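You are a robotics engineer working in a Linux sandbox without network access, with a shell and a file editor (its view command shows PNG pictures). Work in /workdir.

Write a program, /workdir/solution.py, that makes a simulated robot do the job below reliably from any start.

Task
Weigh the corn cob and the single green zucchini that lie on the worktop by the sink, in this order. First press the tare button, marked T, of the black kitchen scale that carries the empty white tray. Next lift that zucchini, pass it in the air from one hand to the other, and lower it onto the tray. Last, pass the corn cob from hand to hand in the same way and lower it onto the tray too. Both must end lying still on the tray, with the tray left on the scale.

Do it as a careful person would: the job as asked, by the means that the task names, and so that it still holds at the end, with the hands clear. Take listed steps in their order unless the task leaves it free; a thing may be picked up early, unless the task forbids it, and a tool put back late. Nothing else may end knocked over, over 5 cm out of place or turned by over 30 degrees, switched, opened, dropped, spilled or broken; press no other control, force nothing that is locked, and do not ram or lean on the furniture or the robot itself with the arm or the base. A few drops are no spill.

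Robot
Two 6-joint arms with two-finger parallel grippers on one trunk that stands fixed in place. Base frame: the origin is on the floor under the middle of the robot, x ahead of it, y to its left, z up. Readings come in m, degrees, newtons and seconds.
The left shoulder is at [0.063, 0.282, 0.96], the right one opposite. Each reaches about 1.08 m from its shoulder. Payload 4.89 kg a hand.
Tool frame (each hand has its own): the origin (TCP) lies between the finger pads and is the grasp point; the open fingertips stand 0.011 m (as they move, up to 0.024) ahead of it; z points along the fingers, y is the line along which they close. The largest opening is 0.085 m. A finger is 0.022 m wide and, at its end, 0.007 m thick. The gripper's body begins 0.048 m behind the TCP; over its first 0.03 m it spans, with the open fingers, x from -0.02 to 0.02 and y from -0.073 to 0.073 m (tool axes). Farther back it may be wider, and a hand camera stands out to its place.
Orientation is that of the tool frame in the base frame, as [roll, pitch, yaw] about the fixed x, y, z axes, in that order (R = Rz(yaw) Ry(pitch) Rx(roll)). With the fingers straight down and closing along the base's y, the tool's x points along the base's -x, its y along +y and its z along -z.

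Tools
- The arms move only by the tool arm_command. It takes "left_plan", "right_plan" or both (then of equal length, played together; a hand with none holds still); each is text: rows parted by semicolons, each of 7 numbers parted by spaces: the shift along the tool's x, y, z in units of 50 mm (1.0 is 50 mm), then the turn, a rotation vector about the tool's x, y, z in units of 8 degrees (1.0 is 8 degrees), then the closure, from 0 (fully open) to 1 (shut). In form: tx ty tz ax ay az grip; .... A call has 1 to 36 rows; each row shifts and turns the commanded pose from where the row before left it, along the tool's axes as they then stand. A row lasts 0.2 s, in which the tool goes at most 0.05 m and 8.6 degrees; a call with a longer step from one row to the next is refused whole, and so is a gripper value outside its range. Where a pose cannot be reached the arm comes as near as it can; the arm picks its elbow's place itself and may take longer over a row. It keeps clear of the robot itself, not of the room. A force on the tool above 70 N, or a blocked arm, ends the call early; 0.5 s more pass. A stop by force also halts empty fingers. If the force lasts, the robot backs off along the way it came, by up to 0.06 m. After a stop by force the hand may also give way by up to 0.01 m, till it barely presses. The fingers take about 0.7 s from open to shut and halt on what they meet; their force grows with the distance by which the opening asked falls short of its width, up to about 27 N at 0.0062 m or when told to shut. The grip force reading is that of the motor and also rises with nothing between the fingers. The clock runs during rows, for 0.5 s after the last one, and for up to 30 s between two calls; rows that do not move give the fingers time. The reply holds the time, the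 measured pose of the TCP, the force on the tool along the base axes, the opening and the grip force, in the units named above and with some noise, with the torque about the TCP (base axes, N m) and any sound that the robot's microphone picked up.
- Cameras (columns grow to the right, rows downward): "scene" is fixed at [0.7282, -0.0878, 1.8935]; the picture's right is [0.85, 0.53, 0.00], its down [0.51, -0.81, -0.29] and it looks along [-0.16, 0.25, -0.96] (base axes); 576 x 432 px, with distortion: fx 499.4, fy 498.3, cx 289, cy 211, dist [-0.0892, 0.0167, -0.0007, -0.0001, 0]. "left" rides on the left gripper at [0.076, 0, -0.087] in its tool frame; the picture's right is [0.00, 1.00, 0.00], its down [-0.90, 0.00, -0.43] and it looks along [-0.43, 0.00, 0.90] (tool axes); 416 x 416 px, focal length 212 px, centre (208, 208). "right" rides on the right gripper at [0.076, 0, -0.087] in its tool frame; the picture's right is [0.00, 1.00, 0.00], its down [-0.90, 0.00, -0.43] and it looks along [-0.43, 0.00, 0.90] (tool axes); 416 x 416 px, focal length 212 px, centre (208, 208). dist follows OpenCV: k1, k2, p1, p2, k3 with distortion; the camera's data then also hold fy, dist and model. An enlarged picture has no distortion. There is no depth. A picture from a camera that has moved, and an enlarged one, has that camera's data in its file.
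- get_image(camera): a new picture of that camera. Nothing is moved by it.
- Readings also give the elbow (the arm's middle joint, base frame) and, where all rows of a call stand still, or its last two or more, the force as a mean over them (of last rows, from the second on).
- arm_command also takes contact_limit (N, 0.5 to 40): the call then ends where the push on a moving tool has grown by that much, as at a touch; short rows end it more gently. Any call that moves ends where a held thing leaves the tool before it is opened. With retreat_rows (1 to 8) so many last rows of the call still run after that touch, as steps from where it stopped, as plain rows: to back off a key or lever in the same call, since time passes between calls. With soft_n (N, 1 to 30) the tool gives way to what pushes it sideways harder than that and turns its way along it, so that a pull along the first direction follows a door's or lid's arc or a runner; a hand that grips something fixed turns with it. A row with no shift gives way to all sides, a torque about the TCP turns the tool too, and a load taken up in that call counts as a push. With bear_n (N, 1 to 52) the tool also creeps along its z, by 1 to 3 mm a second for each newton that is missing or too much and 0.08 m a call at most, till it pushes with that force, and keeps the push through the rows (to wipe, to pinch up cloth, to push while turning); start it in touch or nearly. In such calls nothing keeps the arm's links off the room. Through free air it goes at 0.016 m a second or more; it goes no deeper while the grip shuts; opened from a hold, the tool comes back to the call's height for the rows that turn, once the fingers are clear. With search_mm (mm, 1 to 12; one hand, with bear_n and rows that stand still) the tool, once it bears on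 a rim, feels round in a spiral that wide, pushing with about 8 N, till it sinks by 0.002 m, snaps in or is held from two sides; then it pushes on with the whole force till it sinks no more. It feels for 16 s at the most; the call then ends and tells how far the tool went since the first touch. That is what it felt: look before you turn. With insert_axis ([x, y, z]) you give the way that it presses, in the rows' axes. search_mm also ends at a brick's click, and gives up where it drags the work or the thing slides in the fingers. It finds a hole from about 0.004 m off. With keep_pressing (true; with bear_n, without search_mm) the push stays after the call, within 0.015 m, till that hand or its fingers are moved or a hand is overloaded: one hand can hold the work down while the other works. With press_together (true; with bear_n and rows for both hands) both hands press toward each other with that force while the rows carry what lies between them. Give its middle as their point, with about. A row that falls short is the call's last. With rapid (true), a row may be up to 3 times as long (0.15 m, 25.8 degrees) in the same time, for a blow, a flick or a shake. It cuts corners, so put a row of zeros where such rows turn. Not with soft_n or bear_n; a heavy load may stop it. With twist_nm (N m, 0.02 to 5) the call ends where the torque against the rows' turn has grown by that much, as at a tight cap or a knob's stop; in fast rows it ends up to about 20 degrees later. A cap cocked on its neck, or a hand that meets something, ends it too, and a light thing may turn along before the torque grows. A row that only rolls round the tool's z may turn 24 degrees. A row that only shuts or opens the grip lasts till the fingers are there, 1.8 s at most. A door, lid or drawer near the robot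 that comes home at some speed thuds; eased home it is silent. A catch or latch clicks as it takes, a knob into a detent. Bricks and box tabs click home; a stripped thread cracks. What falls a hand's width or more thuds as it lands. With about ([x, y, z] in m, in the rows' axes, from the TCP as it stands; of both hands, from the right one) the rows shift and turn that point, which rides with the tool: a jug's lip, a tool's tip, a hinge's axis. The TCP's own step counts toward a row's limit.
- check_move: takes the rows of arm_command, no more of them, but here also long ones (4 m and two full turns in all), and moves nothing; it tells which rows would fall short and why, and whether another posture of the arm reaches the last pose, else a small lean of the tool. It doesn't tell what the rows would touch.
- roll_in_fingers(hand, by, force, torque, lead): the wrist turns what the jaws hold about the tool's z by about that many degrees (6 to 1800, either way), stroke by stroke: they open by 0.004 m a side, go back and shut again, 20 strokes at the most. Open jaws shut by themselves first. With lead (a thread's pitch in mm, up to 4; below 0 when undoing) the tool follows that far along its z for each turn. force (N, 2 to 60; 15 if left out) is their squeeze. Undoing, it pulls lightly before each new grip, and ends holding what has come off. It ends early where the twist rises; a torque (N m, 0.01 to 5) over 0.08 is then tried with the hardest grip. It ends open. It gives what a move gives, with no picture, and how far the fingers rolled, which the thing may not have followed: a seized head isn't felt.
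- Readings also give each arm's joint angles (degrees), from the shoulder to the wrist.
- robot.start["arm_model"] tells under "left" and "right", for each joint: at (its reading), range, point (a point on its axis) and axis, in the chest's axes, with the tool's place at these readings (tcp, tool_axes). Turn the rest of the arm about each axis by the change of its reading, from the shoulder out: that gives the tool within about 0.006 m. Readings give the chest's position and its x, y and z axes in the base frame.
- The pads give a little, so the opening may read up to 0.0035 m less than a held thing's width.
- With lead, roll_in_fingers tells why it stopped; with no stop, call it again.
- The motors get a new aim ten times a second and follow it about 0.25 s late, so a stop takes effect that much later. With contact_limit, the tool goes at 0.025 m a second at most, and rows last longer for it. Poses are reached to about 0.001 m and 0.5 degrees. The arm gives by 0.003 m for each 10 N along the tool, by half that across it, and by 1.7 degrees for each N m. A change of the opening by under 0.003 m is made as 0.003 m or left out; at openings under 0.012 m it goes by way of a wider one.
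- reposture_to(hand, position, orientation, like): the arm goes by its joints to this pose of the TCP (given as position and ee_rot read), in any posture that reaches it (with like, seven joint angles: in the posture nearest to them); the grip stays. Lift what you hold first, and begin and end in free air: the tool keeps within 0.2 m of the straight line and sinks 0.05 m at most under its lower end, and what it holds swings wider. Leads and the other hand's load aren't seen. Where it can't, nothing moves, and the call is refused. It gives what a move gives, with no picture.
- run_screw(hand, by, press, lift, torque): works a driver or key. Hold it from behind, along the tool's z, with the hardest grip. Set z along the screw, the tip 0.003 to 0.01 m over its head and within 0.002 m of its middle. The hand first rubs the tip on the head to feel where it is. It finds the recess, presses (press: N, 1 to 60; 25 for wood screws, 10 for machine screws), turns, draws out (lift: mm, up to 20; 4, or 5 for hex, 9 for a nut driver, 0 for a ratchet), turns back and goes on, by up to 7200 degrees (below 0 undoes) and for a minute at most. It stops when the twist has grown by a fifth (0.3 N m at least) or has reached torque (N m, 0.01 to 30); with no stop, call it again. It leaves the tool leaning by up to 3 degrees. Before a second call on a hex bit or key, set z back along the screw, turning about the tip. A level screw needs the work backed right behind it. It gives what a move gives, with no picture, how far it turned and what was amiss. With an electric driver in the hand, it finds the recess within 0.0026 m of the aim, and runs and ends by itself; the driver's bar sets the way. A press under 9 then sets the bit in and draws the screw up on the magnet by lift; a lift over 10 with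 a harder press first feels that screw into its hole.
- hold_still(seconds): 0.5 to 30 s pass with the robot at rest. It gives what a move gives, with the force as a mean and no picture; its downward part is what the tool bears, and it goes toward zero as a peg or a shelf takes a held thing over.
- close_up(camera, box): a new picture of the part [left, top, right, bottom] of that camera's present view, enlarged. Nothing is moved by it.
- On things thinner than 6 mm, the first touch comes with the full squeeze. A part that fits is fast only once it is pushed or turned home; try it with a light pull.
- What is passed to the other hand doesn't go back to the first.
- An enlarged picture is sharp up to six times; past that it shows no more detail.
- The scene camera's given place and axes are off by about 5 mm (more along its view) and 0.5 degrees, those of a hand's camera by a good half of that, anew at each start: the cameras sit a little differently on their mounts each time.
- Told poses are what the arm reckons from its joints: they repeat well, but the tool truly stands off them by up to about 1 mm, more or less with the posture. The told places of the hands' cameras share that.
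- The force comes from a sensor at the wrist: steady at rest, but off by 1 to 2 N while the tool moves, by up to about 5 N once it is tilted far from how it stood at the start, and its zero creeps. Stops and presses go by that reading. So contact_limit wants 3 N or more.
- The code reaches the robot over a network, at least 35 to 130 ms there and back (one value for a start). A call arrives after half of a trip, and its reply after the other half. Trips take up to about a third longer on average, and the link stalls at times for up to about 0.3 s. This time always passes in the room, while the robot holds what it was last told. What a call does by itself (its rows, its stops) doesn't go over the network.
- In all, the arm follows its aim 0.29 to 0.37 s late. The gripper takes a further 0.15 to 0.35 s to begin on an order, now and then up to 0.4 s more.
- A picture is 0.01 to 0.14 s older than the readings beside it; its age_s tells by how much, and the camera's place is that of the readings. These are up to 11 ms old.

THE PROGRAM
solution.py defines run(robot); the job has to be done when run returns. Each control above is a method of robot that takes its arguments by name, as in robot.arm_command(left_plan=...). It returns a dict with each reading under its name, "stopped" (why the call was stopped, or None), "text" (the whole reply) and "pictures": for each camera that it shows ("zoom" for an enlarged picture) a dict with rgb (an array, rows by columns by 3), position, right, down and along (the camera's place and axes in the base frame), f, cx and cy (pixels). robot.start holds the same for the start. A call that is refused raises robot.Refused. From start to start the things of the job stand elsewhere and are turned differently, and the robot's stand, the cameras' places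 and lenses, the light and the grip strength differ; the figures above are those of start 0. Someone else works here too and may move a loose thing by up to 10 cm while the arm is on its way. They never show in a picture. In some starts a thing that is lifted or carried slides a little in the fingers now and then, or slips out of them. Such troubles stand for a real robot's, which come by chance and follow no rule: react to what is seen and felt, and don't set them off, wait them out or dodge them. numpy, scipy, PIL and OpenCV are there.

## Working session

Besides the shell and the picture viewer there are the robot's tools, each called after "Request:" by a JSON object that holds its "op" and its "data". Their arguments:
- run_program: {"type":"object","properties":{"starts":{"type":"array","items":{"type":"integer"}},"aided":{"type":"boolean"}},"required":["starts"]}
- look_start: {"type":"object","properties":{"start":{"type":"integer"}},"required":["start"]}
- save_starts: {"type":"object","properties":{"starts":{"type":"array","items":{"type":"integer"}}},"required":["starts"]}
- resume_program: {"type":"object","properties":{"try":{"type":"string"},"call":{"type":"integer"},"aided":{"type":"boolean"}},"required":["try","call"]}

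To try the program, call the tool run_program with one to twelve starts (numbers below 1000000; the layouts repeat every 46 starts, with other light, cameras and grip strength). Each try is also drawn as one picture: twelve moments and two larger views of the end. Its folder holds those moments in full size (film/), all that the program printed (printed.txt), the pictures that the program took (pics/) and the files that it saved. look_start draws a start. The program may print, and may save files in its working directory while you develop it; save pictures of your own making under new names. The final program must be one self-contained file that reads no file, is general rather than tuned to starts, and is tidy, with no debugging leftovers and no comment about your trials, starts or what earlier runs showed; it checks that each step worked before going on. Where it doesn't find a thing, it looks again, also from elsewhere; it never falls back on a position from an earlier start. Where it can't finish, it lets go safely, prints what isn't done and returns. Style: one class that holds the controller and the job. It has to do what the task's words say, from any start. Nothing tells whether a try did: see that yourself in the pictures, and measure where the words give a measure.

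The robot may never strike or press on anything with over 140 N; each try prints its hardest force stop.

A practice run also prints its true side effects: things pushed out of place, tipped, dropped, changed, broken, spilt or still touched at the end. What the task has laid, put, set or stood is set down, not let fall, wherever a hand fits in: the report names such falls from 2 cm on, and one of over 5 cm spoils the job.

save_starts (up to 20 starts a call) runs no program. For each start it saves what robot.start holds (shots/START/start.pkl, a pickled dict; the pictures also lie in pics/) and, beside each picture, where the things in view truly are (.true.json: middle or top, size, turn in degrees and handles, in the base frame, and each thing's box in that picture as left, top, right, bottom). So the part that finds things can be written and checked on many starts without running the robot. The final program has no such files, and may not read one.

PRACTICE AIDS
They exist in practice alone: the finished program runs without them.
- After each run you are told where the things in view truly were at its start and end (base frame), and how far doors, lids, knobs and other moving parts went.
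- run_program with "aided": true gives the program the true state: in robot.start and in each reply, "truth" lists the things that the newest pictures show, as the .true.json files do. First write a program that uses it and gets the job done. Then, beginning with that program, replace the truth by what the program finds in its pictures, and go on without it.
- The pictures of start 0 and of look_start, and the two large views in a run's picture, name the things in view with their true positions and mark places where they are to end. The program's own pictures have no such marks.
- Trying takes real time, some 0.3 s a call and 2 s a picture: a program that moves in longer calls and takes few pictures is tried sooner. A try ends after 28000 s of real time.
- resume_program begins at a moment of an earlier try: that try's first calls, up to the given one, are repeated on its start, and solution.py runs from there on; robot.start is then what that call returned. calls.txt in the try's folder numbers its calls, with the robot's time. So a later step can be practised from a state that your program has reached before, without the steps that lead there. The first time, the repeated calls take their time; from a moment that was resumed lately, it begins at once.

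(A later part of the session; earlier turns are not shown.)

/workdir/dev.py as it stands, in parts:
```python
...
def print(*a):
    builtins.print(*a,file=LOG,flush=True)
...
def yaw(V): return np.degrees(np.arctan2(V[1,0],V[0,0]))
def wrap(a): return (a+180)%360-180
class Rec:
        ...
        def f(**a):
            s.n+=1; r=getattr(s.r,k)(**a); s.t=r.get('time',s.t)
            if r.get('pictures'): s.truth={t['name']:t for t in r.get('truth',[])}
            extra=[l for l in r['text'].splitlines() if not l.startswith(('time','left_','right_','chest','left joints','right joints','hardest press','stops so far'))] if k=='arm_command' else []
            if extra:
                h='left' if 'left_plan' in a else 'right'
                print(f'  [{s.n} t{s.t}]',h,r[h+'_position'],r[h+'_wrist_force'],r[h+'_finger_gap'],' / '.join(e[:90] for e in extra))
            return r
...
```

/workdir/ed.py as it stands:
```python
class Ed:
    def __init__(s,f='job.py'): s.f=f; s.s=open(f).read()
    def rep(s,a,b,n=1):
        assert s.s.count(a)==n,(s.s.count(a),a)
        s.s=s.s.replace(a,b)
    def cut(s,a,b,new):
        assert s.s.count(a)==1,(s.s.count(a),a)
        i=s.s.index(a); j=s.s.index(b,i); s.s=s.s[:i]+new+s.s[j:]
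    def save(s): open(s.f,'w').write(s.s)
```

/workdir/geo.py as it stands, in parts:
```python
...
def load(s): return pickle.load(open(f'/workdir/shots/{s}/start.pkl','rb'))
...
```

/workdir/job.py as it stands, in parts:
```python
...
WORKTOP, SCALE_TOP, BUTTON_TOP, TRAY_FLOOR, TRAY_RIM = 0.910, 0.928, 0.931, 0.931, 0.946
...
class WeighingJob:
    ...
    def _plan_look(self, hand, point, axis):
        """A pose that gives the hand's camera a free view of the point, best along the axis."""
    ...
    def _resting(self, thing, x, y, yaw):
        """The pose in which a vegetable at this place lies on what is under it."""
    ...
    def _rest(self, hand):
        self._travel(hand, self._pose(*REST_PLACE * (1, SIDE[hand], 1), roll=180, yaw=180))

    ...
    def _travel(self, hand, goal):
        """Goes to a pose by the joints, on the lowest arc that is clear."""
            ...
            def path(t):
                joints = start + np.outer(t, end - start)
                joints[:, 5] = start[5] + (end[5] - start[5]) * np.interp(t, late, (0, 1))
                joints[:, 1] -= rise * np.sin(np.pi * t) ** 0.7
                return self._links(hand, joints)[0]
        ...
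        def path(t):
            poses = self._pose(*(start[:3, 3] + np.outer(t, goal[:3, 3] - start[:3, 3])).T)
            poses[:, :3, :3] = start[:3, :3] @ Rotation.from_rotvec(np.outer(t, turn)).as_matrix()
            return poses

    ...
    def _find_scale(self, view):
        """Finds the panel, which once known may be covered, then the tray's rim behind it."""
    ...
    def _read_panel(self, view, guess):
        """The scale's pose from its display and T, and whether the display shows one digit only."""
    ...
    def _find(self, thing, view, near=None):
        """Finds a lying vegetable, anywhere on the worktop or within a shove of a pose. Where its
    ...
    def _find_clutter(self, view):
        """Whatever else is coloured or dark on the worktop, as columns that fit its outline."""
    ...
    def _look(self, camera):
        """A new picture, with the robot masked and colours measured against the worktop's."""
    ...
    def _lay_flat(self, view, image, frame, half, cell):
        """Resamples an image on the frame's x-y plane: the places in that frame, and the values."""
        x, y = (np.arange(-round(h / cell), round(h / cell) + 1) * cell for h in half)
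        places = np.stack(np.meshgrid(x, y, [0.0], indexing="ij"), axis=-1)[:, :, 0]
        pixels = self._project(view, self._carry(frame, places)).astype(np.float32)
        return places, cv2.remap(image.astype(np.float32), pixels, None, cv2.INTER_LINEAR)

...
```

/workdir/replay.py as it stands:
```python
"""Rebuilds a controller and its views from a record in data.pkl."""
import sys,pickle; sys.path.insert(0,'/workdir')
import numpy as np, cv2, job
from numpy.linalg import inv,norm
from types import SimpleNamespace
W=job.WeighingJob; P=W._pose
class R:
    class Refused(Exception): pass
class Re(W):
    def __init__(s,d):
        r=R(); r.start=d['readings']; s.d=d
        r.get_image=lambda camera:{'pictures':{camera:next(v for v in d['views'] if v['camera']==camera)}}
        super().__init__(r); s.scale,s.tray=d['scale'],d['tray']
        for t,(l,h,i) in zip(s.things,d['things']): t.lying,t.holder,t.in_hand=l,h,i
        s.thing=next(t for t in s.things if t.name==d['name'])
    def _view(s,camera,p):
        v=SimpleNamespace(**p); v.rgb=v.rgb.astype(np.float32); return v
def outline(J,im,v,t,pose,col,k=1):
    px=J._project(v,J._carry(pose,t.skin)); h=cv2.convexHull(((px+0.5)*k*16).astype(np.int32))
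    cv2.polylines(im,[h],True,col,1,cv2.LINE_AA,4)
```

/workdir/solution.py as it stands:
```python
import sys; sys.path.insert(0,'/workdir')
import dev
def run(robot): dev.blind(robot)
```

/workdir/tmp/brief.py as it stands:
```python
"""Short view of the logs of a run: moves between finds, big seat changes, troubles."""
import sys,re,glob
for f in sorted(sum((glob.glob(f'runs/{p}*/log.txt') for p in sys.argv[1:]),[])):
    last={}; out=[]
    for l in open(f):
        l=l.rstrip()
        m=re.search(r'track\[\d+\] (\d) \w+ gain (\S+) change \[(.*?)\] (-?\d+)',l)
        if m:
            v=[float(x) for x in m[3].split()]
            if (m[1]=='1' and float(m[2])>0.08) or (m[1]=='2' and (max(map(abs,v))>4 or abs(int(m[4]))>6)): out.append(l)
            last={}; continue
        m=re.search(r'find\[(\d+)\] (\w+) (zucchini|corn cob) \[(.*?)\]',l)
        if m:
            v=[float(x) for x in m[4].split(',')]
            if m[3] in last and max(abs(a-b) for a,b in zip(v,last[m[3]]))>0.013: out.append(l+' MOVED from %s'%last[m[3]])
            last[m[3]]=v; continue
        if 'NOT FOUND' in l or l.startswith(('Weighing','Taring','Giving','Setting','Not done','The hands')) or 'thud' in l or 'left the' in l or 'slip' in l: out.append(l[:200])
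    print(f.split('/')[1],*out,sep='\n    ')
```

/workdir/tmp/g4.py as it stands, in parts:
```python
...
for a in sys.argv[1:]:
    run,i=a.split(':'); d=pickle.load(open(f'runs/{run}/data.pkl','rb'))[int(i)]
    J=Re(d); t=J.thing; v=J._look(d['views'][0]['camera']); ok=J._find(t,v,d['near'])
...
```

View /workdir/tmp/m.png

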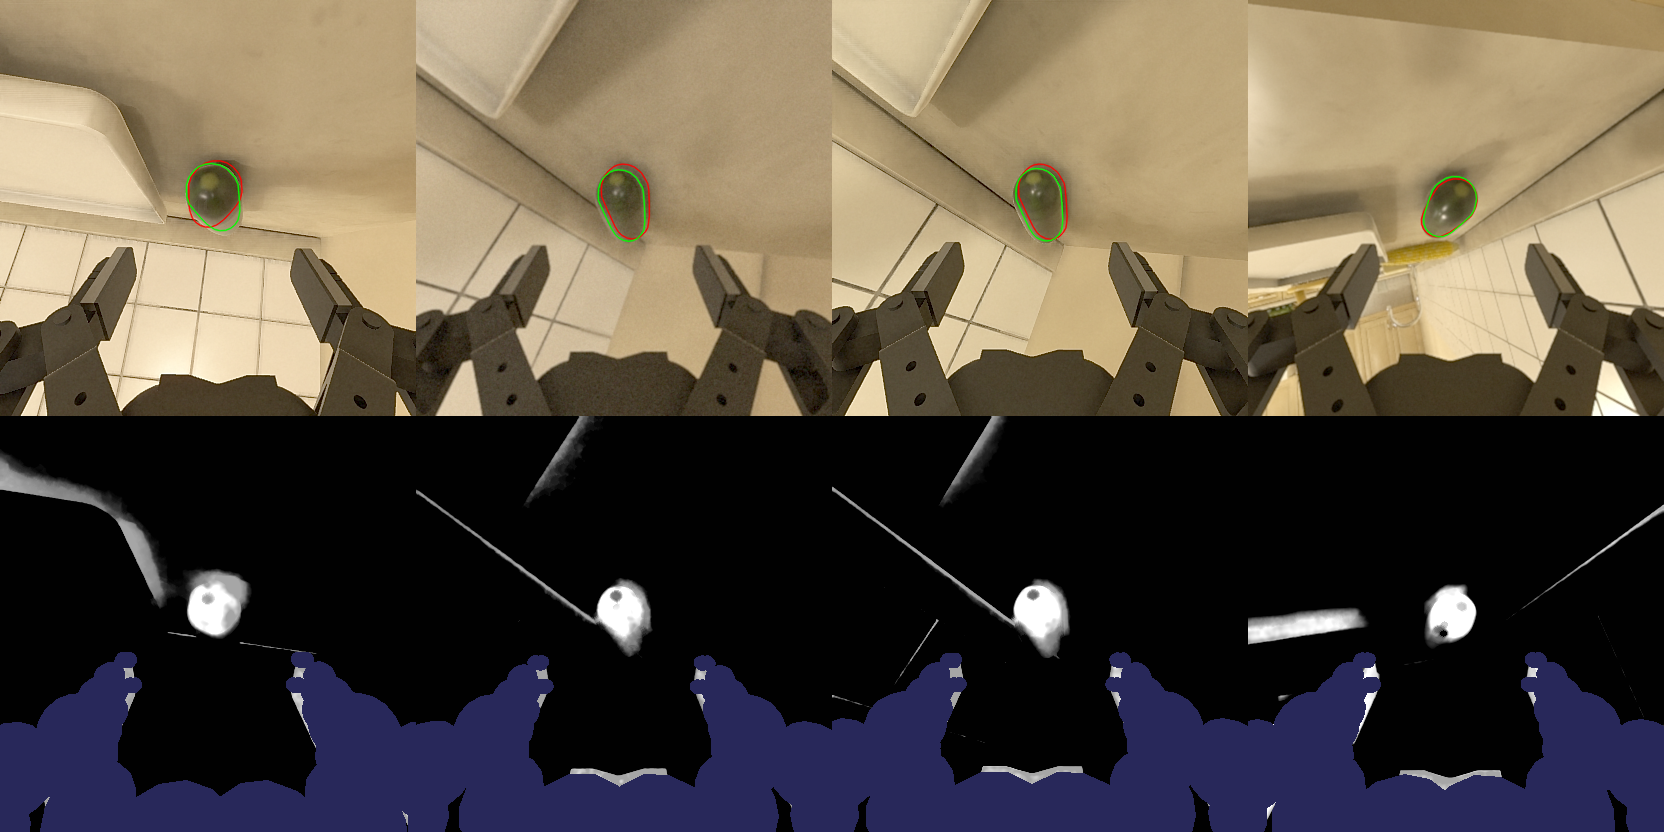

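```bash
cd /workdir && cp job.py tmp/job_v3.py && cat > tmp/e1.py <<'E'
import sys; sys.path.insert(0,'/workdir')
from ed import Ed
e=Ed()
e.cut('''        for _ in range(2):
            view = self._look("scene")''','''    def _find_scale(self, view):''','''        for _ in range(2):
            scene = self._look("scene")
            missing = [] if self._find_scale(scene) else [None]
            for thing in self.things:
                thing.lying = None
            for thing in self.things:
                if not self._find(thing, scene) and any(thing is other for other in needed):
                    missing.append(thing)
            self._find_clutter(scene)
            if not missing:
                return
        for x, y in SEARCH_PLACES:
            hand = "left" if y > 0 else "right"
            self._travel(hand, self._plan_look(hand, np.array([x, y, WORKTOP]), (0, 0, 1)))
            view = self._look(hand)
            missing = [thing for thing in missing
                       if not (self._find(thing, view) if thing else self._find_scale(view))]
            self._rest(hand)
            if not missing:
                self._find_clutter(scene)
                return
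        raise RuntimeError(f"the {missing[0].name if missing[0] else 'scale'} cannot be found")

''')
e.rep('''CLUTTER_HEIGHT = 0.085
''','''CLUTTER_HEIGHT = 0.085
SEARCH_PLACES = ((0.80, 0.15), (0.80, -0.15), (0.85, 0.42), (0.85, -0.45), (1.0, 0), (0.65, 0))
''')
e.rep('''            pose = self._resting(thing, *place)
            return scorer(pose, blur) + (0 if near is None else 0.012 * np.sign(pose[:3, 0] @ near[:3, 0]))
''','''            pose = self._resting(thing, *place)
            if near is None:
                return scorer(pose, blur)
            change = inv(near) @ pose
            surprise = np.log1p(np.square(change[(0, 1, 1), (3, 3, 0)] / (0.005, 0.005, 0.07)).sum())
            return scorer(pose, blur) + 0.012 * np.sign(change[0, 0]) - TUNE * min(surprise, 3)
''')
e.rep('BLURS = (4.0, 2.4, 1.4)\n','BLURS = (4.0, 2.4, 1.4)\nimport os; TUNE=float(os.environ.get("TUNE",0.02))\n')
e.save()
E
python tmp/e1.py
cat > tmp/nearev.py <<'E'
import sys,glob; sys.path.insert(0,'/workdir')
from replay import *
import dev
from multiprocessing import Pool
np.set_printoptions(precision=1,suppress=True,linewidth=160)
cv2.setNumThreads(1)
def finds(f):
    out=[]; rng=np.random.default_rng(3)
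    for i,d in enumerate(pickle.load(open(f,'rb'))):
        if d['kind']!='find' or not d['truth'] or d['near'] is None: continue
        tr=d['truth']; cam=d['views'][0]['camera']
        J=Re(d); t=J.thing; v=J._look(cam); T=P(*tr['centre'],yaw=tr['yaw'])
        er=lambda V:np.r_[(inv(T)@V)[:2,3]*1000,dev.wrap(dev.yaw(V)-tr['yaw'])]
        near=d['near']
        if abs(er(near)).max()<0.2: near=near@P(*rng.normal(0,0.0025,2),yaw=rng.normal(0,1.5))
        E=[]
        for n in (near,near@P(*rng.uniform(-0.015,0.015,2),yaw=rng.uniform(-12,12))):
            E.append(er(t.lying) if J._find(t,v,n) else np.full(3,99))
        out.append((f.split('/')[1],i,d['name'][0],E[0],E[1],er(near)))
    return out
if __name__=='__main__':
    files=sorted(sum((glob.glob(f'runs/{p}*/data.pkl') for p in sys.argv[1:]),[]))
    with Pool(2) as p: R=sum(p.map(finds,files),[])
    for k in (3,4):
        E=np.array([r[k] for r in R]); print(len(R),'rms',np.sqrt((E**2).mean(0)),'max',abs(E).max(0),'bad',(abs(E)>(5,4,4)).any(1).sum())
    for r in R:
        if (abs(r[3])>(5,4,4)).any(): print('  ',*r)
E
for t in 0 0.015 0.03; do echo TUNE $t; TUNE=$t OMP_NUM_THREADS=1 python tmp/nearev.py 008 009 010 012 013 014 015 016 017 018; done
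```

```text
TUNE 0
163 rms [1.9 1.4 1.6] max [ 8.1  6.7 14.6] bad 10
163 rms [1.9 1.3 1.3] max [ 8.3  5.2 12.5] bad 7
   008_start3 20 c [-3.5 -5.4  0.2] [-3.9 -4.8  0.5] [-5.  -0.6 -1.3]
   008_start5 8 z [-5.4  4.2  1.2] [-5.4  4.2  0.8] [ 5.1 -6.4  0.6]
   010_start49 19 c [-5.  -2.5  0.8] [-4.5 -2.6  0.8] [ 0.7 -4.8  0.5]
   010_start51 8 z [-7.9  4.6  0. ] [-7.1  4.7  0. ] [2.1 1.2 0.6]
   010_start52 10 z [ 7.   0.4 -4. ] [ 6.6  0.5 -4. ] [ 2.8  0.  -0.9]
   012_start105 11 z [-5.1 -0.1  0.4] [-4.9 -0.1  0.4] [-2.4 -2.5  1. ]
   017_start111 11 z [ 0.6 -4.6  7.8] [ 0.6 -0.1  0.9] [-28.4 -48.4   2.5]
   017_start112 15 z [ 2.8 -2.4 -6.1] [ 2.6 -2.8 -6.4] [ 82.7 -15.  -15.5]
   017_start112 16 z [ 8.1  1.4 -1.6] [ 8.3  1.5 -1. ] [ 2.8 -2.4 -6.1]
   018_start112 8 z [ -4.4  -6.7 -14.6] [ -4.6  -5.2 -12.5] [ 3.2 -4.7 -1.6]
TUNE 0.015
163 rms [1.9 1.3 1.5] max [ 8.1  5.8 13.4] bad 10
163 rms [2.  1.3 1.3] max [ 8.3  5.2 12.5] bad 7
   008_start3 20 c [-4.1 -4.6  0.5] [-3.9 -4.8  0.5] [-5.  -0.6 -1.3]
   008_start5 8 z [-5.4  4.2  1.2] [-5.4  4.2  0.8] [ 5.1 -6.4  0.6]
   010_start49 19 c [-5.  -2.5  0.8] [-4.5 -2.6  0.8] [ 0.7 -4.8  0.5]
   010_start51 8 z [-6.8  4.4  0. ] [-8.3  4.3  0. ] [2.1 1.2 0.6]
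   010_start52 10 z [ 6.4  0.3 -4. ] [ 6.6  0.5 -4. ] [ 2.8  0.  -0.9]
   012_start105 11 z [-5.1 -0.1  0.4] [-4.9 -0.1  1. ] [-2.4 -2.5  1. ]
   017_start111 11 z [ 0.6 -4.6  7.8] [ 0.6 -0.1  0.9] [-28.4 -48.4   2.5]
   017_start112 15 z [ 2.8 -2.4 -6.1] [ 2.6 -2.8 -6.4] [ 82.7 -15.  -15.5]
   017_start112 16 z [ 8.1  1.4 -1.6] [ 8.3  1.5 -1.6] [ 2.8 -2.4 -6.1]
   018_start112 8 z [ -4.9  -5.8 -13.4] [ -4.6  -5.2 -12.5] [ 3.2 -4.7 -1.6]
TUNE 0.03
163 rms [1.8 1.3 1.5] max [ 7.8  6.  13.4] bad 8
163 rms [ 2.2  1.3 13.9] max [ 13.8   5.2 176.3] bad 9
   008_start3 20 c [-4.1 -4.6  0.5] [-3.9 -4.8  0.5] [-5.  -0.6 -1.3]
   008_start5 8 z [-5.4  4.2  1.2] [-5.4  4.2  0.8] [ 5.1 -6.4  0.6]
   010_start51 8 z [-5.7  4.2  0. ] [-7.5  4.2 -0.3] [2.1 1.2 0.6]
   010_start52 10 z [ 6.2  0.4 -3.4] [ 6.6  0.5 -4. ] [ 2.8  0.  -0.9]
   017_start111 11 z [ 0.6 -4.6  7.8] [ 0.6 -0.1  0.9] [-28.4 -48.4   2.5]
   017_start112 15 z [ 2.8 -2.4 -6.1] [ 2.6 -2.8 -6.4] [ 82.7 -15.  -15.5]
   017_start112 16 z [ 7.8  1.3 -2.5] [ 8.3  1.5 -1.6] [ 2.8 -2.4 -6.1]
   018_start112 8 z [ -4.2  -6.  -13.4] [ -4.6  -5.2 -12.5] [ 3.2 -4.7 -1.6]
```

```bash
cd /workdir && cat > tmp/e2.py <<'E'
import sys; sys.path.insert(0,'/workdir')
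from ed import Ed
e=Ed()
e.rep('''            if near is None:
                return scorer(pose, blur)
            change = inv(near) @ pose
            surprise = np.log1p(np.square(change[(0, 1, 1), (3, 3, 0)] / (0.005, 0.005, 0.07)).sum())
            return scorer(pose, blur) + 0.012 * np.sign(change[0, 0]) - TUNE * min(surprise, 3)
''','''            same_way = 0 if near is None else np.sign(pose[:3, 0] @ near[:3, 0])
            return scorer(pose, blur) + 0.012 * same_way
''')
e.rep('import os; TUNE=float(os.environ.get("TUNE",0.02))\n','')
e.save()
E
python tmp/e2.py; tail -15 job.py; awk 'length>100{n++} END{print n" lines >100"}' job.py; awk 'length>104{print FILENAME": "FNR": "length}' job.py; cat runs/018_start95/log.txt | cut -c1-200 | head -90
```

```text
    def _sum_inside(table, hull):
        """The sum of an image inside a convex outline, from its running sums along rows."""
        hull = np.roll(hull, -hull[:, 1].argmin(), axis=0)
        bottom = hull[:, 1].argmax()
        rows = np.arange(max(np.ceil(hull[0, 1]), 0), min(hull[bottom, 1], len(table) - 1)).astype(int)
        sums = []
        for chain in (hull[:bottom + 1], np.vstack([hull[:1], hull[:bottom - 1:-1]])):
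            columns = np.clip(np.interp(rows, chain[:, 1], chain[:, 0]) - 0.5, 0, table.shape[1] - 1.001)
            whole, part = columns.astype(int), columns % 1
            sums.append((table[rows, whole] * (1 - part) + table[rows, whole + 1] * part).sum())
        return sums[0] - sums[1]


def run(robot):
    WeighingJob(robot).work()
39 lines >100
job.py: 376: 105
job.py: 482: 105
job.py: 611: 105
job.py: 681: 105
job.py: 857: 108
job.py: 1155: 108
job.py: 1207: 107
job.py: 1276: 106
job.py: 1320: 105
  cal left [-1.   2.7  7.7]
  cal right [ 1.7  0.  -1.2]
  panel left [ 1.  -2.8] 0.5 False
  tray left True [-4. -3.] 0.5
Taring: the tare button is out of reach.
  panel scene [ 3.2 -1.1] 0.2 False
  tray scene True [ 3. -2.] 0.2
  panel right [0.8 1. ] 0.5 False
  [17 t31.3] right [0.893, -0.0705, 0.954] [0.0, 0.2, 1.6] 0.0 heard: click / stopped in row 14 (right hand): the force on the tool changed by as much as was asked; the
  panel right [1.  1.9] 1.2 True
  panel scene [0.9 0.9] 0.4 True
  tray scene True [1. 0.] 0.4
The scale is tared.
  panel scene [0.9 0.9] 0.4 True
  tray scene True [1. 0.] 0.4
  panel scene [0.9 0.9] 0.4 True
  tray scene True [1. 0.] 0.4
  find[30] left zucchini [0.936, 0.241, 0.933] -113.0 0 err [ 0. -2. -1.] 0
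  find[33] left zucchini [0.936, 0.241, 0.933] -113.0 0 err [ 2.  1. -1.] 1
  track[39] 1 left gain 0.02 gap 0.0409 true-prior [-1.  1. -2.] 0 err [ 0. -1.  1.] -1 skew 0
  track[44] 2 left gain -0.05 gap 0.0409 true-prior [ 1. -0. -1.] 1 err [-0.  0.  1.] 1 skew 0
  track[51] 2 right gain 0.01 gap 0.0412 true-prior [-1. -0.  0.] -2 err [3. 0. 1.] 0 skew 0
The zucchini has passed from the left hand to the right.
  track[54] 1 right gain -0.02 gap 0.0412 true-prior [-4. -1. -0.] 3 err [4. 1. 1.] -4 skew 1
  [57 t129.8] right [0.9892, -0.0927, 0.9624] [-0.2, 0.4, -0.4] 0.0412 stopped in row 10 (right hand): the force on the tool changed by as much as was asked; the
  panel scene [0.9 0.9] 0.4 False
  tray scene True [ 1. -1.] 0.4
  find[62] scene zucchini [1.013, -0.106, 0.955] -15.0 0 err [ 2.  0. -2.] 0
The zucchini lies on the tray.
  panel scene [0.9 0.9] 0.4 False
  tray scene True [ 1. -1.] 0.4
  find[64] scene zucchini [1.013, -0.106, 0.955] -15.0 0 err [ 2.  0. -2.] 0
  panel scene [0.9 0.9] 0.4 False
  tray scene True [ 1. -1.] 0.4
  find[66] scene zucchini [1.013, -0.106, 0.955] -15.0 0 err [ 2.  0. -2.] 0
  find[69] left corn cob [1.052, -0.3, 0.933] -89.0 2 err NOT FOUND
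  find[72] right corn cob [1.052, -0.3, 0.933] -89.0 2 err [-7.  4.  0.] 0
Weighing the corn cob: no hold on it can be reached.
  panel scene [0.9 0.9] 0.4 False
  tray scene True [ 1. -1.] 0.4
  find[74] scene zucchini [1.013, -0.106, 0.955] -15.0 0 err [ 2.  0. -2.] 0
  panel scene [0.9 0.9] 0.4 False
  tray scene True [ 1. -1.] 0.4
  find[76] scene zucchini [1.013, -0.106, 0.955] -15.0 0 err [ 2.  0. -2.] 0
  find[79] left corn cob [1.052, -0.3, 0.933] -89.0 2 err NOT FOUND
  find[82] right corn cob [1.052, -0.3, 0.933] -89.0 2 err [-10.   4.   0.] -2
Weighing the corn cob: no hold on it can be reached.
  panel scene [0.9 0.9] 0.4 False
  tray scene True [ 1. -1.] 0.4
  find[84] scene zucchini [1.013, -0.106, 0.955] -15.0 0 err [ 2.  0. -2.] 0
  panel scene [0.9 0.9] 0.4 False
  tray scene True [ 1. -1.] 0.4
  find[86] scene zucchini [1.013, -0.106, 0.955] -15.0 0 err [ 2.  0. -2.] 0
  find[89] left corn cob [1.052, -0.3, 0.933] -89.0 2 err NOT FOUND
  find[92] right corn cob [1.052, -0.3, 0.933] -89.0 2 err NOT FOUND
  find[95] left corn cob [1.052, -0.3, 0.933] -89.0 2 err NOT FOUND
  find[98] right corn cob [1.052, -0.3, 0.933] -89.0 2 err [-7. -2.  0.] 1
Weighing the corn cob: no hold on it can be reached.
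  panel scene [0.9 0.9] 0.4 False
  tray scene True [ 1. -1.] 0.4
  find[100] scene zucchini [1.013, -0.106, 0.955] -15.0 0 err [ 2.  0. -2.] 0
  panel scene [0.9 0.9] 0.4 False
  tray scene True [ 1. -1.] 0.4
  find[102] scene zucchini [1.013, -0.106, 0.955] -15.0 0 err [ 2.  0. -2.] 0
  find[105] left corn cob [1.052, -0.3, 0.933] -89.0 2 err NOT FOUND
  find[108] right corn cob [1.052, -0.3, 0.933] -89.0 2 err [32. -0.  0.] 38
  find[111] right corn cob [1.052, -0.3, 0.933] -89.0 2 err [-0.  2.  0.] 0
  find[113] right corn cob [1.052, -0.3, 0.933] -89.0 2 err [-0. -1.  0.] -1
  track[119] 1 right gain 0.01 gap 0.0471 true-prior [0. 0. 0.] 0 err [-1. -0.  0.] 0 skew 1
  track[124] 2 right gain 0.02 gap 0.0471 true-prior [ 1. -0.  0.] 1 err [ 2.  0. -1.] 0 skew 0
  track[131] 2 left gain 0.04 gap 0.0467 true-prior [-2. -0. -1.] -2 err [3. 0. 3.] -1 skew 0
The corn cob has passed from the right hand to the left.
  track[134] 1 left gain -0.03 gap 0.0467 true-prior [-3.  0. -3.] 0 err [ 5. -0.  9.] 5 skew -1
  [137 t348.8] left [1.0004, 0.0242, 0.9642] [-0.7, -0.9, -0.3] 0.0467 stopped in row 12 (left hand): the force on the tool changed by as much as was asked; the 
  panel scene [0.9 0.9] 0.4 False
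  tray scene True [ 1. -1.] 0.4
  find[142] scene zucchini [1.013, -0.106, 0.955] -15.0 0 err [ 2. -0. -2.] 0
  find[142] scene corn cob [1.011, 0.013, 0.955] 127.0 68 err [ 1.  3. -1.] 2
The corn cob lies on the tray.
  panel scene [0.9 0.9] 0.4 False
  tray scene True [ 1. -1.] 0.4
  find[145] scene zucchini [1.013, -0.106, 0.955] -15.0 0 err [ 2. -0. -2.] 0
  find[145] scene corn cob [1.011, 0.013, 0.955] 127.0 68 err [-0.  4. -1.] 1
Done: the zucchini and the corn cob lie still on the tared scale's tray.
```

```bash
cd /workdir && printf 'import sys; sys.path.insert(0,"/workdir")\nimport dev\ndef run(robot): dev.go(robot,False)\n' > solution.py && (OMP_NUM_THREADS=1 timeout 500 python kin2.py n 0:40 | cut -c1-220)
```

```text
== (6, 'n') FAIL T99 cpu10 tray [ 0.9  -0.07] [1.09 0.17] y-117 [ 1.09 -0.18] y-77
  Weighing the corn cob: no hold on it can be reached.
  Giving up: the corn cob could not be put on the tray.
  Not done: weighing the corn cob.
39 of 40
```

Request:
{"op": "run_program", "data": {"starts": [9203,9205,9206,9217,9220,9223,9227,9209,9210,9211,9212,9213]}}

```text
start 9203: the program ran to its end; ended at 234 s after 98 calls; force stops 0; side effects: none; picture: runs/019_start9203/film.png
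truly, at the start (base frame, m): kitchen scale tare button middle [0.888, -0.075, 0.929], slid to -0.0 (shut 0.0, open 0.002); zucchini middle [0.936, 0.241, 0.933], turned -113.0 degrees; corn tray middle [1.014, -0.02, 0.937], turned -90.0 degrees; corn cob middle [1.052, -0.3, 0.933], turned -89.0 degrees
truly, at the end (base frame, m): kitchen scale tare button middle [0.888, -0.075, 0.929], slid to -0.0 (shut 0.0, open 0.002); zucchini middle [1.015, -0.091, 0.952], turned -11.0 degrees; corn tray middle [1.014, -0.02, 0.937], turned -90.0 degrees; corn cob middle [1.023, 0.018, 0.955], turned 128.0 degrees
truly, parts that move: kitchen scale tare button slides from 0 (shut) to 2 (open) mm: -0 at the start, -0 to 1.7 on the way, -0 at the end
The scale is tared.
The zucchini has passed from the left hand to the right.
The zucchini lies on the tray.
The corn cob has passed from the right hand to the left.
The corn cob lies on the tray.
Done: the zucchini and the corn cob lie still on the tared scale's tray.

start 9205: the program ran to its end; ended at 244 s after 100 calls; force stops 0; side effects: none; picture: runs/019_start9205/film.png
truly, at the start (base frame, m): kitchen scale tare button middle [0.873, -0.075, 0.929], slid to -0.0 (shut 0.0, open 0.002); zucchini middle [1.105, 0.266, 0.933], turned 53.0 degrees; corn tray middle [0.999, -0.02, 0.937], turned -90.0 degrees; corn cob middle [0.76, -0.158, 0.933], turned -1.0 degrees
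truly, at the end (base frame, m): kitchen scale tare button middle [0.873, -0.075, 0.929], slid to -0.0 (shut 0.0, open 0.002); zucchini middle [0.997, -0.105, 0.955], turned 166.0 degrees; corn tray middle [0.999, -0.02, 0.937], turned -90.0 degrees; corn cob middle [0.998, 0.007, 0.955], turned -53.0 degrees
truly, parts that move: kitchen scale tare button slides from 0 (shut) to 2 (open) mm: -0 at the start, -0 to 1.7 on the way, -0 at the end
Taring: the display has not gone to zero.
The scale is tared.
The zucchini has passed from the left hand to the right.
The zucchini lies on the tray.
The corn cob has passed from the right hand to the left.
The corn cob lies on the tray.
Done: the zucchini and the corn cob lie still on the tared scale's tray.

start 9206: the program ran to its end; ended at 199 s after 87 calls; force stops 0; side effects: none; picture: runs/019_start9206/film.png
truly, at the start (base frame, m): kitchen scale tare button middle [0.764, 0.021, 0.929], slid to -0.0 (shut 0.0, open 0.002); zucchini middle [1.055, 0.185, 0.933], turned -90.0 degrees; corn tray middle [0.89, 0.076, 0.937], turned -90.0 degrees; corn cob middle [1.068, -0.168, 0.933], turned 169.0 degrees
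truly, at the end (base frame, m): kitchen scale tare button middle [0.764, 0.021, 0.929], slid to -0.0 (shut 0.0, open 0.002); zucchini middle [0.863, 0.015, 0.952], turned -91.0 degrees; corn tray middle [0.889, 0.077, 0.937], turned -90.0 degrees; corn cob middle [0.926, 0.095, 0.955], turned -74.0 degrees
truly, parts that move: kitchen scale tare button slides from 0 (shut) to 2 (open) mm: -0 at the start, -0 to 1.6 on the way, -0 at the end
The scale is tared.
The zucchini has passed from the left hand to the right.
The zucchini lies on the tray.
The corn cob has passed from the right hand to the left.
The corn cob lies on the tray.
Done: the zucchini and the corn cob lie still on the tared scale's tray.

start 9217: the program ran to its end; ended at 204 s after 87 calls; force stops 0; side effects: none; picture: runs/019_start9217/film.png
truly, at the start (base frame, m): kitchen scale tare button middle [0.806, -0.025, 0.929], slid to -0.0 (shut 0.0, open 0.002); zucchini middle [0.728, 0.224, 0.933], turned 30.0 degrees; corn tray middle [0.932, 0.03, 0.937], turned -90.0 degrees; corn cob middle [0.927, -0.24, 0.933], turned 0.0 degrees; scrubbing brush middle [0.845, -0.33, 0.952], turned -170.0 degrees; sponge middle [0.77, -0.53, 0.926]
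truly, at the end (base frame, m): kitchen scale tare button middle [0.806, -0.025, 0.929], slid to -0.0 (shut 0.0, open 0.002); zucchini middle [0.964, 0.007, 0.954], turned -104.0 degrees; corn tray middle [0.932, 0.03, 0.937], turned -90.0 degrees; corn cob middle [0.894, 0.039, 0.955], turned -96.0 degrees
truly, parts that move: kitchen scale tare button slides from 0 (shut) to 2 (open) mm: -0 at the start, -0 to 1.6 on the way, -0 at the end
The scale is tared.
The zucchini has passed from the left hand to the right.
The zucchini lies on the tray.
The corn cob has passed from the right hand to the left.
The corn cob lies on the tray.
Done: the zucchini and the corn cob lie still on the tared scale's tray.

start 9220: the program ran to its end; ended at 219 s after 92 calls; force stops 0; side effects: none; picture: runs/019_start9220/film.png
truly, at the start (base frame, m): kitchen scale tare button middle [0.842, -0.075, 0.929], slid to -0.0 (shut 0.0, open 0.002); zucchini middle [1.001, 0.185, 0.933], turned 14.0 degrees; corn tray middle [0.968, -0.02, 0.937], turned -90.0 degrees; corn cob middle [0.769, -0.207, 0.933], turned 89.0 degrees
truly, at the end (base frame, m): kitchen scale tare button middle [0.842, -0.075, 0.929], slid to -0.0 (shut 0.0, open 0.002); zucchini middle [0.962, -0.091, 0.955], turned 166.0 degrees; corn tray middle [0.968, -0.02, 0.937], turned -90.0 degrees; corn cob middle [0.974, 0.022, 0.955], turned 127.0 degrees
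truly, parts that move: kitchen scale tare button slides from 0 (shut) to 2 (open) mm: -0 at the start, -0 to 1.6 on the way, -0 at the end
The scale is tared.
The zucchini has passed from the left hand to the right.
The zucchini lies on the tray.
The corn cob has passed from the right hand to the left.
The corn cob lies on the tray.
Done: the zucchini and the corn cob lie still on the tared scale's tray.

start 9223: the program ran to its end; ended at 218 s after 87 calls; force stops 0; side effects: none; picture: runs/019_start9223/film.png
truly, at the start (base frame, m): kitchen scale tare button middle [0.764, 0.158, 0.929], slid to -0.0 (shut 0.0, open 0.002); zucchini middle [0.678, 0.392, 0.933], turned -117.0 degrees; corn tray middle [0.89, 0.213, 0.937], turned -90.0 degrees; corn cob middle [0.782, -0.019, 0.933], turned -156.0 degrees
truly, at the end (base frame, m): kitchen scale tare button middle [0.764, 0.158, 0.929], slid to -0.0 (shut 0.0, open 0.002); zucchini middle [0.916, 0.147, 0.953], turned -123.0 degrees; corn tray middle [0.89, 0.213, 0.937], turned -90.0 degrees; corn cob middle [0.873, 0.232, 0.955], turned 68.0 degrees
truly, parts that move: kitchen scale tare button slides from 0 (shut) to 2 (open) mm: -0 at the start, -0 to 1.5 on the way, -0 at the end
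The scale is tared.
The zucchini has passed from the left hand to the right.
The zucchini lies on the tray.
The corn cob has passed from the right hand to the left.
The corn cob lies on the tray.
Done: the zucchini and the corn cob lie still on the tared scale's tray.

start 9227: the program ran to its end; ended at 217 s after 92 calls; force stops 0; side effects: none; picture: runs/019_start9227/film.png
truly, at the start (base frame, m): kitchen scale tare button middle [0.814, 0.027, 0.929], slid to -0.0 (shut 0.0, open 0.002); zucchini middle [1.075, 0.332, 0.933], turned -175.0 degrees; corn tray middle [0.94, 0.082, 0.937], turned -90.0 degrees; corn cob middle [0.932, -0.173, 0.933], turned 179.0 degrees; scrubbing brush middle [0.853, -0.278, 0.952], turned -170.0 degrees
truly, at the end (base frame, m): kitchen scale tare button middle [0.814, 0.027, 0.929], slid to -0.0 (shut 0.0, open 0.002); zucchini middle [0.971, 0.025, 0.955], turned 61.0 degrees; corn tray middle [0.94, 0.082, 0.937], turned -90.0 degrees; corn cob middle [0.902, 0.089, 0.955], turned -98.0 degrees
truly, parts that move: kitchen scale tare button slides from 0 (shut) to 2 (open) mm: -0 at the start, -0 to 1.7 on the way, -0 at the end
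The scale is tared.
The zucchini has passed from the left hand to the right.
The zucchini lies on the tray.
The corn cob has passed from the right hand to the left.
The corn cob lies on the tray.
Done: the zucchini and the corn cob lie still on the tared scale's tray.

start 9209: the program ran to its end; ended at 213 s after 88 calls; force stops 0; side effects: none; picture: runs/019_start9209/film.png
truly, at the start (base frame, m): kitchen scale tare button middle [0.764, 0.065, 0.929], slid to -0.0 (shut 0.0, open 0.002); zucchini middle [0.776, 0.412, 0.933], turned 27.0 degrees; corn tray middle [0.89, 0.12, 0.937], turned -90.0 degrees; corn cob middle [0.823, -0.117, 0.933], turned 13.0 degrees
truly, at the end (base frame, m): kitchen scale tare button middle [0.764, 0.065, 0.929], slid to -0.0 (shut 0.0, open 0.002); zucchini middle [0.921, 0.06, 0.954], turned -105.0 degrees; corn tray middle [0.89, 0.12, 0.937], turned -90.0 degrees; corn cob middle [0.869, 0.132, 0.955], turned -98.0 degrees
truly, parts that move: kitchen scale tare button slides from 0 (shut) to 2 (open) mm: -0 at the start, -0 to 1.7 on the way, -0 at the end
The scale is tared.
The zucchini has passed from the left hand to the right.
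The zucchini lies on the tray.
The corn cob has passed from the right hand to the left.
The corn cob lies on the tray.
Done: the zucchini and the corn cob lie still on the tared scale's tray.

start 9210: the program ran to its end; ended at 199 s after 85 calls; force stops 0; side effects: none; picture: runs/019_start9210/film.png
truly, at the start (base frame, m): kitchen scale tare button middle [0.65, -0.125, 0.929], slid to -0.0 (shut 0.0, open 0.002); zucchini middle [0.817, 0.156, 0.933], turned 152.0 degrees; corn tray middle [0.776, -0.07, 0.937], turned -90.0 degrees; corn cob middle [0.954, -0.335, 0.933], turned 30.0 degrees; scrubbing brush middle [0.689, -0.43, 0.952], turned -170.0 degrees; kitchen scale middle [0.736, -0.07, 0.919], turned -90.0 degrees; sponge middle [0.77, -0.63, 0.926]
truly, at the end (base frame, m): kitchen scale tare button middle [0.65, -0.125, 0.929], slid to -0.0 (shut 0.0, open 0.002); zucchini middle [0.741, -0.128, 0.953], turned -77.0 degrees; corn tray middle [0.776, -0.07, 0.937], turned -90.0 degrees; corn cob middle [0.797, -0.049, 0.955], turned 105.0 degrees; scrubbing brush middle [0.689, -0.43, 0.952], turned -170.0 degrees
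truly, parts that move: kitchen scale tare button slides from 0 (shut) to 2 (open) mm: -0 at the start, -0 to 1.6 on the way, -0 at the end; sink unit cupboard door turns from 0 (shut) to 94 (open) degrees: 0 at the start, 0 to 0 on the way, 0 at the end
The scale is tared.
The zucchini has passed from the left hand to the right.
The zucchini lies on the tray.
The corn cob has passed from the right hand to the left.
The corn cob lies on the tray.
Done: the zucchini and the corn cob lie still on the tared scale's tray.

start 9211: the program ran to its end; ended at 210 s after 87 calls; force stops 0; side effects: none; picture: runs/019_start9211/film.png
truly, at the start (base frame, m): kitchen scale tare button middle [0.764, -0.174, 0.929], slid to -0.0 (shut 0.0, open 0.002); zucchini middle [0.665, 0.011, 0.933], turned 121.0 degrees; corn tray middle [0.89, -0.119, 0.937], turned -90.0 degrees; corn cob middle [1.023, -0.384, 0.933], turned -133.0 degrees
truly, at the end (base frame, m): kitchen scale tare button middle [0.764, -0.174, 0.929], slid to -0.0 (shut 0.0, open 0.002); zucchini middle [0.855, -0.184, 0.953], turned -76.0 degrees; corn tray middle [0.89, -0.119, 0.937], turned -90.0 degrees; corn cob middle [0.889, -0.089, 0.955], turned -59.0 degrees
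truly, parts that move: kitchen scale tare button slides from 0 (shut) to 2 (open) mm: -0 at the start, -0 to 1.5 on the way, -0 at the end
The scale is tared.
The zucchini has passed from the left hand to the right.
The zucchini lies on the tray.
The corn cob has passed from the right hand to the left.
The corn cob lies on the tray.
Done: the zucchini and the corn cob lie still on the tared scale's tray.

start 9212: the program ran to its end; ended at 212 s after 87 calls; force stops 0; side effects: none; picture: runs/019_start9212/film.png
truly, at the start (base frame, m): kitchen scale tare button middle [0.764, -0.099, 0.929], slid to -0.0 (shut 0.0, open 0.002); zucchini middle [0.745, 0.19, 0.933], turned -179.0 degrees; corn tray middle [0.89, -0.044, 0.937], turned -90.0 degrees; corn cob middle [0.822, -0.263, 0.933], turned -12.0 degrees; scrubbing brush middle [0.803, -0.404, 0.952], turned -170.0 degrees
truly, at the end (base frame, m): kitchen scale tare button middle [0.764, -0.099, 0.929], slid to -0.0 (shut 0.0, open 0.002); zucchini middle [0.923, -0.047, 0.953], turned -105.0 degrees; corn tray middle [0.89, -0.044, 0.937], turned -90.0 degrees; corn cob middle [0.853, -0.033, 0.955], turned -90.0 degrees
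truly, parts that move: kitchen scale tare button slides from 0 (shut) to 2 (open) mm: -0 at the start, -0 to 1.6 on the way, -0 at the end
The scale is tared.
The zucchini has passed from the left hand to the right.
The zucchini lies on the tray.
The corn cob has passed from the right hand to the left.
The corn cob lies on the tray.
Done: the zucchini and the corn cob lie still on the tared scale's tray.

start 9213: the program ran to its end; ended at 213 s after 91 calls; force stops 0; side effects: none; picture: runs/019_start9213/film.png
truly, at the start (base frame, m): kitchen scale tare button middle [0.778, -0.125, 0.929], slid to -0.0 (shut 0.0, open 0.002); zucchini middle [0.972, 0.225, 0.933], turned -128.0 degrees; corn tray middle [0.904, -0.07, 0.937], turned -90.0 degrees; corn cob middle [0.959, -0.293, 0.933], turned 171.0 degrees
truly, at the end (base frame, m): kitchen scale tare button middle [0.778, -0.125, 0.929], slid to -0.0 (shut 0.0, open 0.002); zucchini middle [0.948, -0.093, 0.954], turned 73.0 degrees; corn tray middle [0.904, -0.07, 0.937], turned -90.0 degrees; corn cob middle [0.873, -0.059, 0.955], turned -91.0 degrees
truly, parts that move: kitchen scale tare button slides from 0 (shut) to 2 (open) mm: -0 at the start, -0 to 1.6 on the way, -0 at the end
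The scale is tared.
The zucchini has passed from the left hand to the right.
The zucchini lies on the tray.
The corn cob has passed from the right hand to the left.
The corn cob lies on the tray.
Done: the zucchini and the corn cob lie still on the tared scale's tray.
```

```bash
cd /workdir && python tmp/brief.py 019; head -30 runs/019_start9205/log.txt | cut -c1-220; ls runs/019_start9205/pics | head -30; cat runs/019_start9205/calls.txt | cut -c1-150 | head -40
```

```text
019_start9203
      track[65] 2 right gain 0.15 change [-6.  0.  4.] -5
      track[77] 2 left gain 0.05 change [-5. -0. -2.] 3
      track[80] 1 left gain 0.10 change [ 2.  0. -1.] -3
019_start9205
    Taring: the display has not gone to zero.
      track[46] 2 left gain 0.09 change [-10.   0.   6.] 6
      track[53] 2 right gain 0.14 change [9. 0. 0.] 2
      track[78] 2 right gain 0.05 change [-5.  0.  4.] 0
      track[85] 2 left gain 0.18 change [ 6. -0. -5.] -2
019_start9206
      track[32] 2 left gain 0.11 change [18.  0. 18.] -34
019_start9209
019_start9210
019_start9211
019_start9212
019_start9213
      track[61] 1 right gain 0.13 change [-8. -0. 15.] -11
      track[64] 2 right gain 0.77 change [ 2. -0.  8.] -18
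019_start9217
019_start9220
      track[29] 1 left gain 0.11 change [ 3. -0. 26.] -22
019_start9223
019_start9227
      track[27] 1 left gain 0.09 change [10.  0.  2.] -16
      track[35] 2 left gain 0.03 change [ 1. -0.  5.] -6
  cal left [-3.2  2.5  6.3]
  cal right [-0.2 -1.3  7. ]
  find[5] scene zucchini [1.107, 0.258, 0.932] 53
  find[5] scene corn cob [0.758, -0.165, 0.933] -1
  [11 t22.6] right [0.8749, -0.0756, 0.9533] [0.4, -0.3, 2.9] 0.0 heard: click / stopped in row 13 (right hand): the force on the tool changed by as much as was asked; the
Taring: the display has not gone to zero.
  find[18] scene zucchini [1.106, 0.266, 0.932] 53
  find[18] scene corn cob [0.756, -0.158, 0.933] -1
  [24 t54.3] right [0.8749, -0.0749, 0.9534] [0.2, -0.8, 2.5] 0.0 heard: click / stopped in row 14 (right hand): the force on the tool changed by as much as was asked; the
  find[30] scene zucchini [1.106, 0.267, 0.932] 53
  find[30] scene corn cob [0.757, -0.156, 0.933] 0
The scale is tared.
  find[32] scene zucchini [1.106, 0.267, 0.932] 53
  find[32] scene corn cob [0.757, -0.156, 0.933] 0
  find[35] left zucchini [1.1, 0.265, 0.932] 54
  track[41] 1 left gain -0.00 change [-0.  0.  0.] -2
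  track[46] 2 left gain 0.09 change [-10.   0.   6.] 6
  track[53] 2 right gain 0.14 change [9. 0. 0.] 2
The zucchini has passed from the left hand to the right.
  track[56] 1 right gain 0.03 change [-3. -0.  5.] -4
  [59 t146.7] right [0.9842, -0.097, 0.9662] [1.1, -0.1, 1.2] 0.0416 stopped in row 13 (right hand): the force on the tool changed by as much as was asked; the
  find[64] scene zucchini [0.995, -0.106, 0.953] 166
  find[64] scene corn cob [0.757, -0.156, 0.933] 0
The zucchini lies on the tray.
  find[66] scene zucchini [0.995, -0.106, 0.953] 166
  find[66] scene corn cob [0.756, -0.156, 0.933] 0
  find[69] right corn cob [0.76, -0.157, 0.933] -1
  track[74] 1 right gain 0.08 change [-2.  0.  6.] 0
  track[78] 2 right gain 0.05 change [-5.  0.  4.] 0
  track[85] 2 left gain 0.18 change [ 6. -0. -5.] -2
000_left.json
000_left.png
000_right.json
000_right.png
000_scene.json
000_scene.png
002_left.json
002_left.png
005_right.json
005_right.png
006_scene.json
006_scene.png
007_zoom.json
007_zoom.png
010_right.json
010_right.png
019_right.json
019_right.png
024_scene.json
024_scene.png
025_zoom.json
025_zoom.png
028_right.json
028_right.png
037_right.json
037_right.png
040_scene.json
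040_scene.png
041_zoom.json
041_zoom.png
1 2.9 s arm_command
2 3.0 s get_image
3 6.0 s arm_command
4 6.1 s get_image
5 6.5 s get_image
6 6.8 s close_up
7 14.2 s arm_command
8 14.4 s get_image
9 16.9 s arm_command
10 19.3 s arm_command
11 22.6 s arm_command
12 24.2 s arm_command
13 26.5 s arm_command
14 28.9 s arm_command
15 29.1 s get_image
16 32.5 s arm_command
17 38.1 s arm_command
18 38.2 s get_image
19 38.6 s close_up
20 46.1 s arm_command
21 46.2 s get_image
22 48.5 s arm_command
23 51.0 s arm_command
24 54.3 s arm_command
25 56.0 s arm_command
26 58.2 s arm_command
27 60.9 s arm_command
28 61.0 s get_image
29 66.8 s arm_command
30 66.9 s get_image
31 67.2 s close_up
32 69.0 s get_image
33 69.4 s close_up
34 77.8 s arm_command
35 77.9 s get_image
36 80.8 s arm_command
37 82.7 s arm_command
38 85.9 s arm_command
39 88.7 s arm_command
40 91.5 s arm_command
```

```bash
cd /workdir && cat > tmp/pan.py <<'E'
import sys; sys.path.insert(0,'/workdir')
from replay import *
ims=[]
for run in sys.argv[1:]:
  for d in pickle.load(open(f'runs/{run}/data.pkl','rb')):
    if d['kind']!='panel' or d['views'][0]['camera']=='scene': continue
    J=W.__new__(W); v=SimpleNamespace(**d['views'][0]); v.rgb=v.rgb.astype(np.float32)
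    s,z=J._read_panel(v,d['guess'])
    pl,g=J._lay_flat(v,v.rgb,P(z=0.929)@s,(0.03,0.07),0.00033); g=np.ascontiguousarray(g[::-1,::-1,::-1]).astype(np.uint8)
    cv2.putText(g,str(z),(5,20),0,0.6,(0,0,255),2); ims.append(g)
while len(ims)%4: ims.append(ims[0]*0)
cv2.imwrite('tmp/m.png',np.vstack([np.hstack(ims[i:i+4]) for i in range(0,len(ims),4)]))
E
python tmp/pan.py 019_start9205 019_start9203 019_start9206 019_start9213 019_start9220; cat runs/019_start9206/log.txt | cut -c1-160 | sed -n 8,22p
```

```text
The scale is tared.
  find[19] scene zucchini [1.054, 0.186, 0.932] -90
  find[19] scene corn cob [1.072, -0.165, 0.933] 171
  find[22] left zucchini [1.054, 0.183, 0.932] -93
  track[28] 1 left gain 0.02 change [ 6. -0.  2.] -5
  track[32] 2 left gain 0.11 change [18.  0. 18.] -34
  track[39] 2 right gain 0.01 change [-2. -0. -1.] -1
The zucchini has passed from the left hand to the right.
  track[42] 1 right gain -0.00 change [-1. -0.  1.] 0
  [45 t101.0] right [0.852, 0.0007, 0.9642] [-0.4, -0.7, 0.1] 0.0403 stopped in row 9 (right hand): the force on the tool changed by as much as was asked; the 
  find[50] scene zucchini [0.863, 0.015, 0.953] -91
  find[50] scene corn cob [1.072, -0.165, 0.933] 171
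The zucchini lies on the tray.
  find[52] scene zucchini [0.863, 0.015, 0.953] -91
  find[52] scene corn cob [1.072, -0.165, 0.933] 171
```

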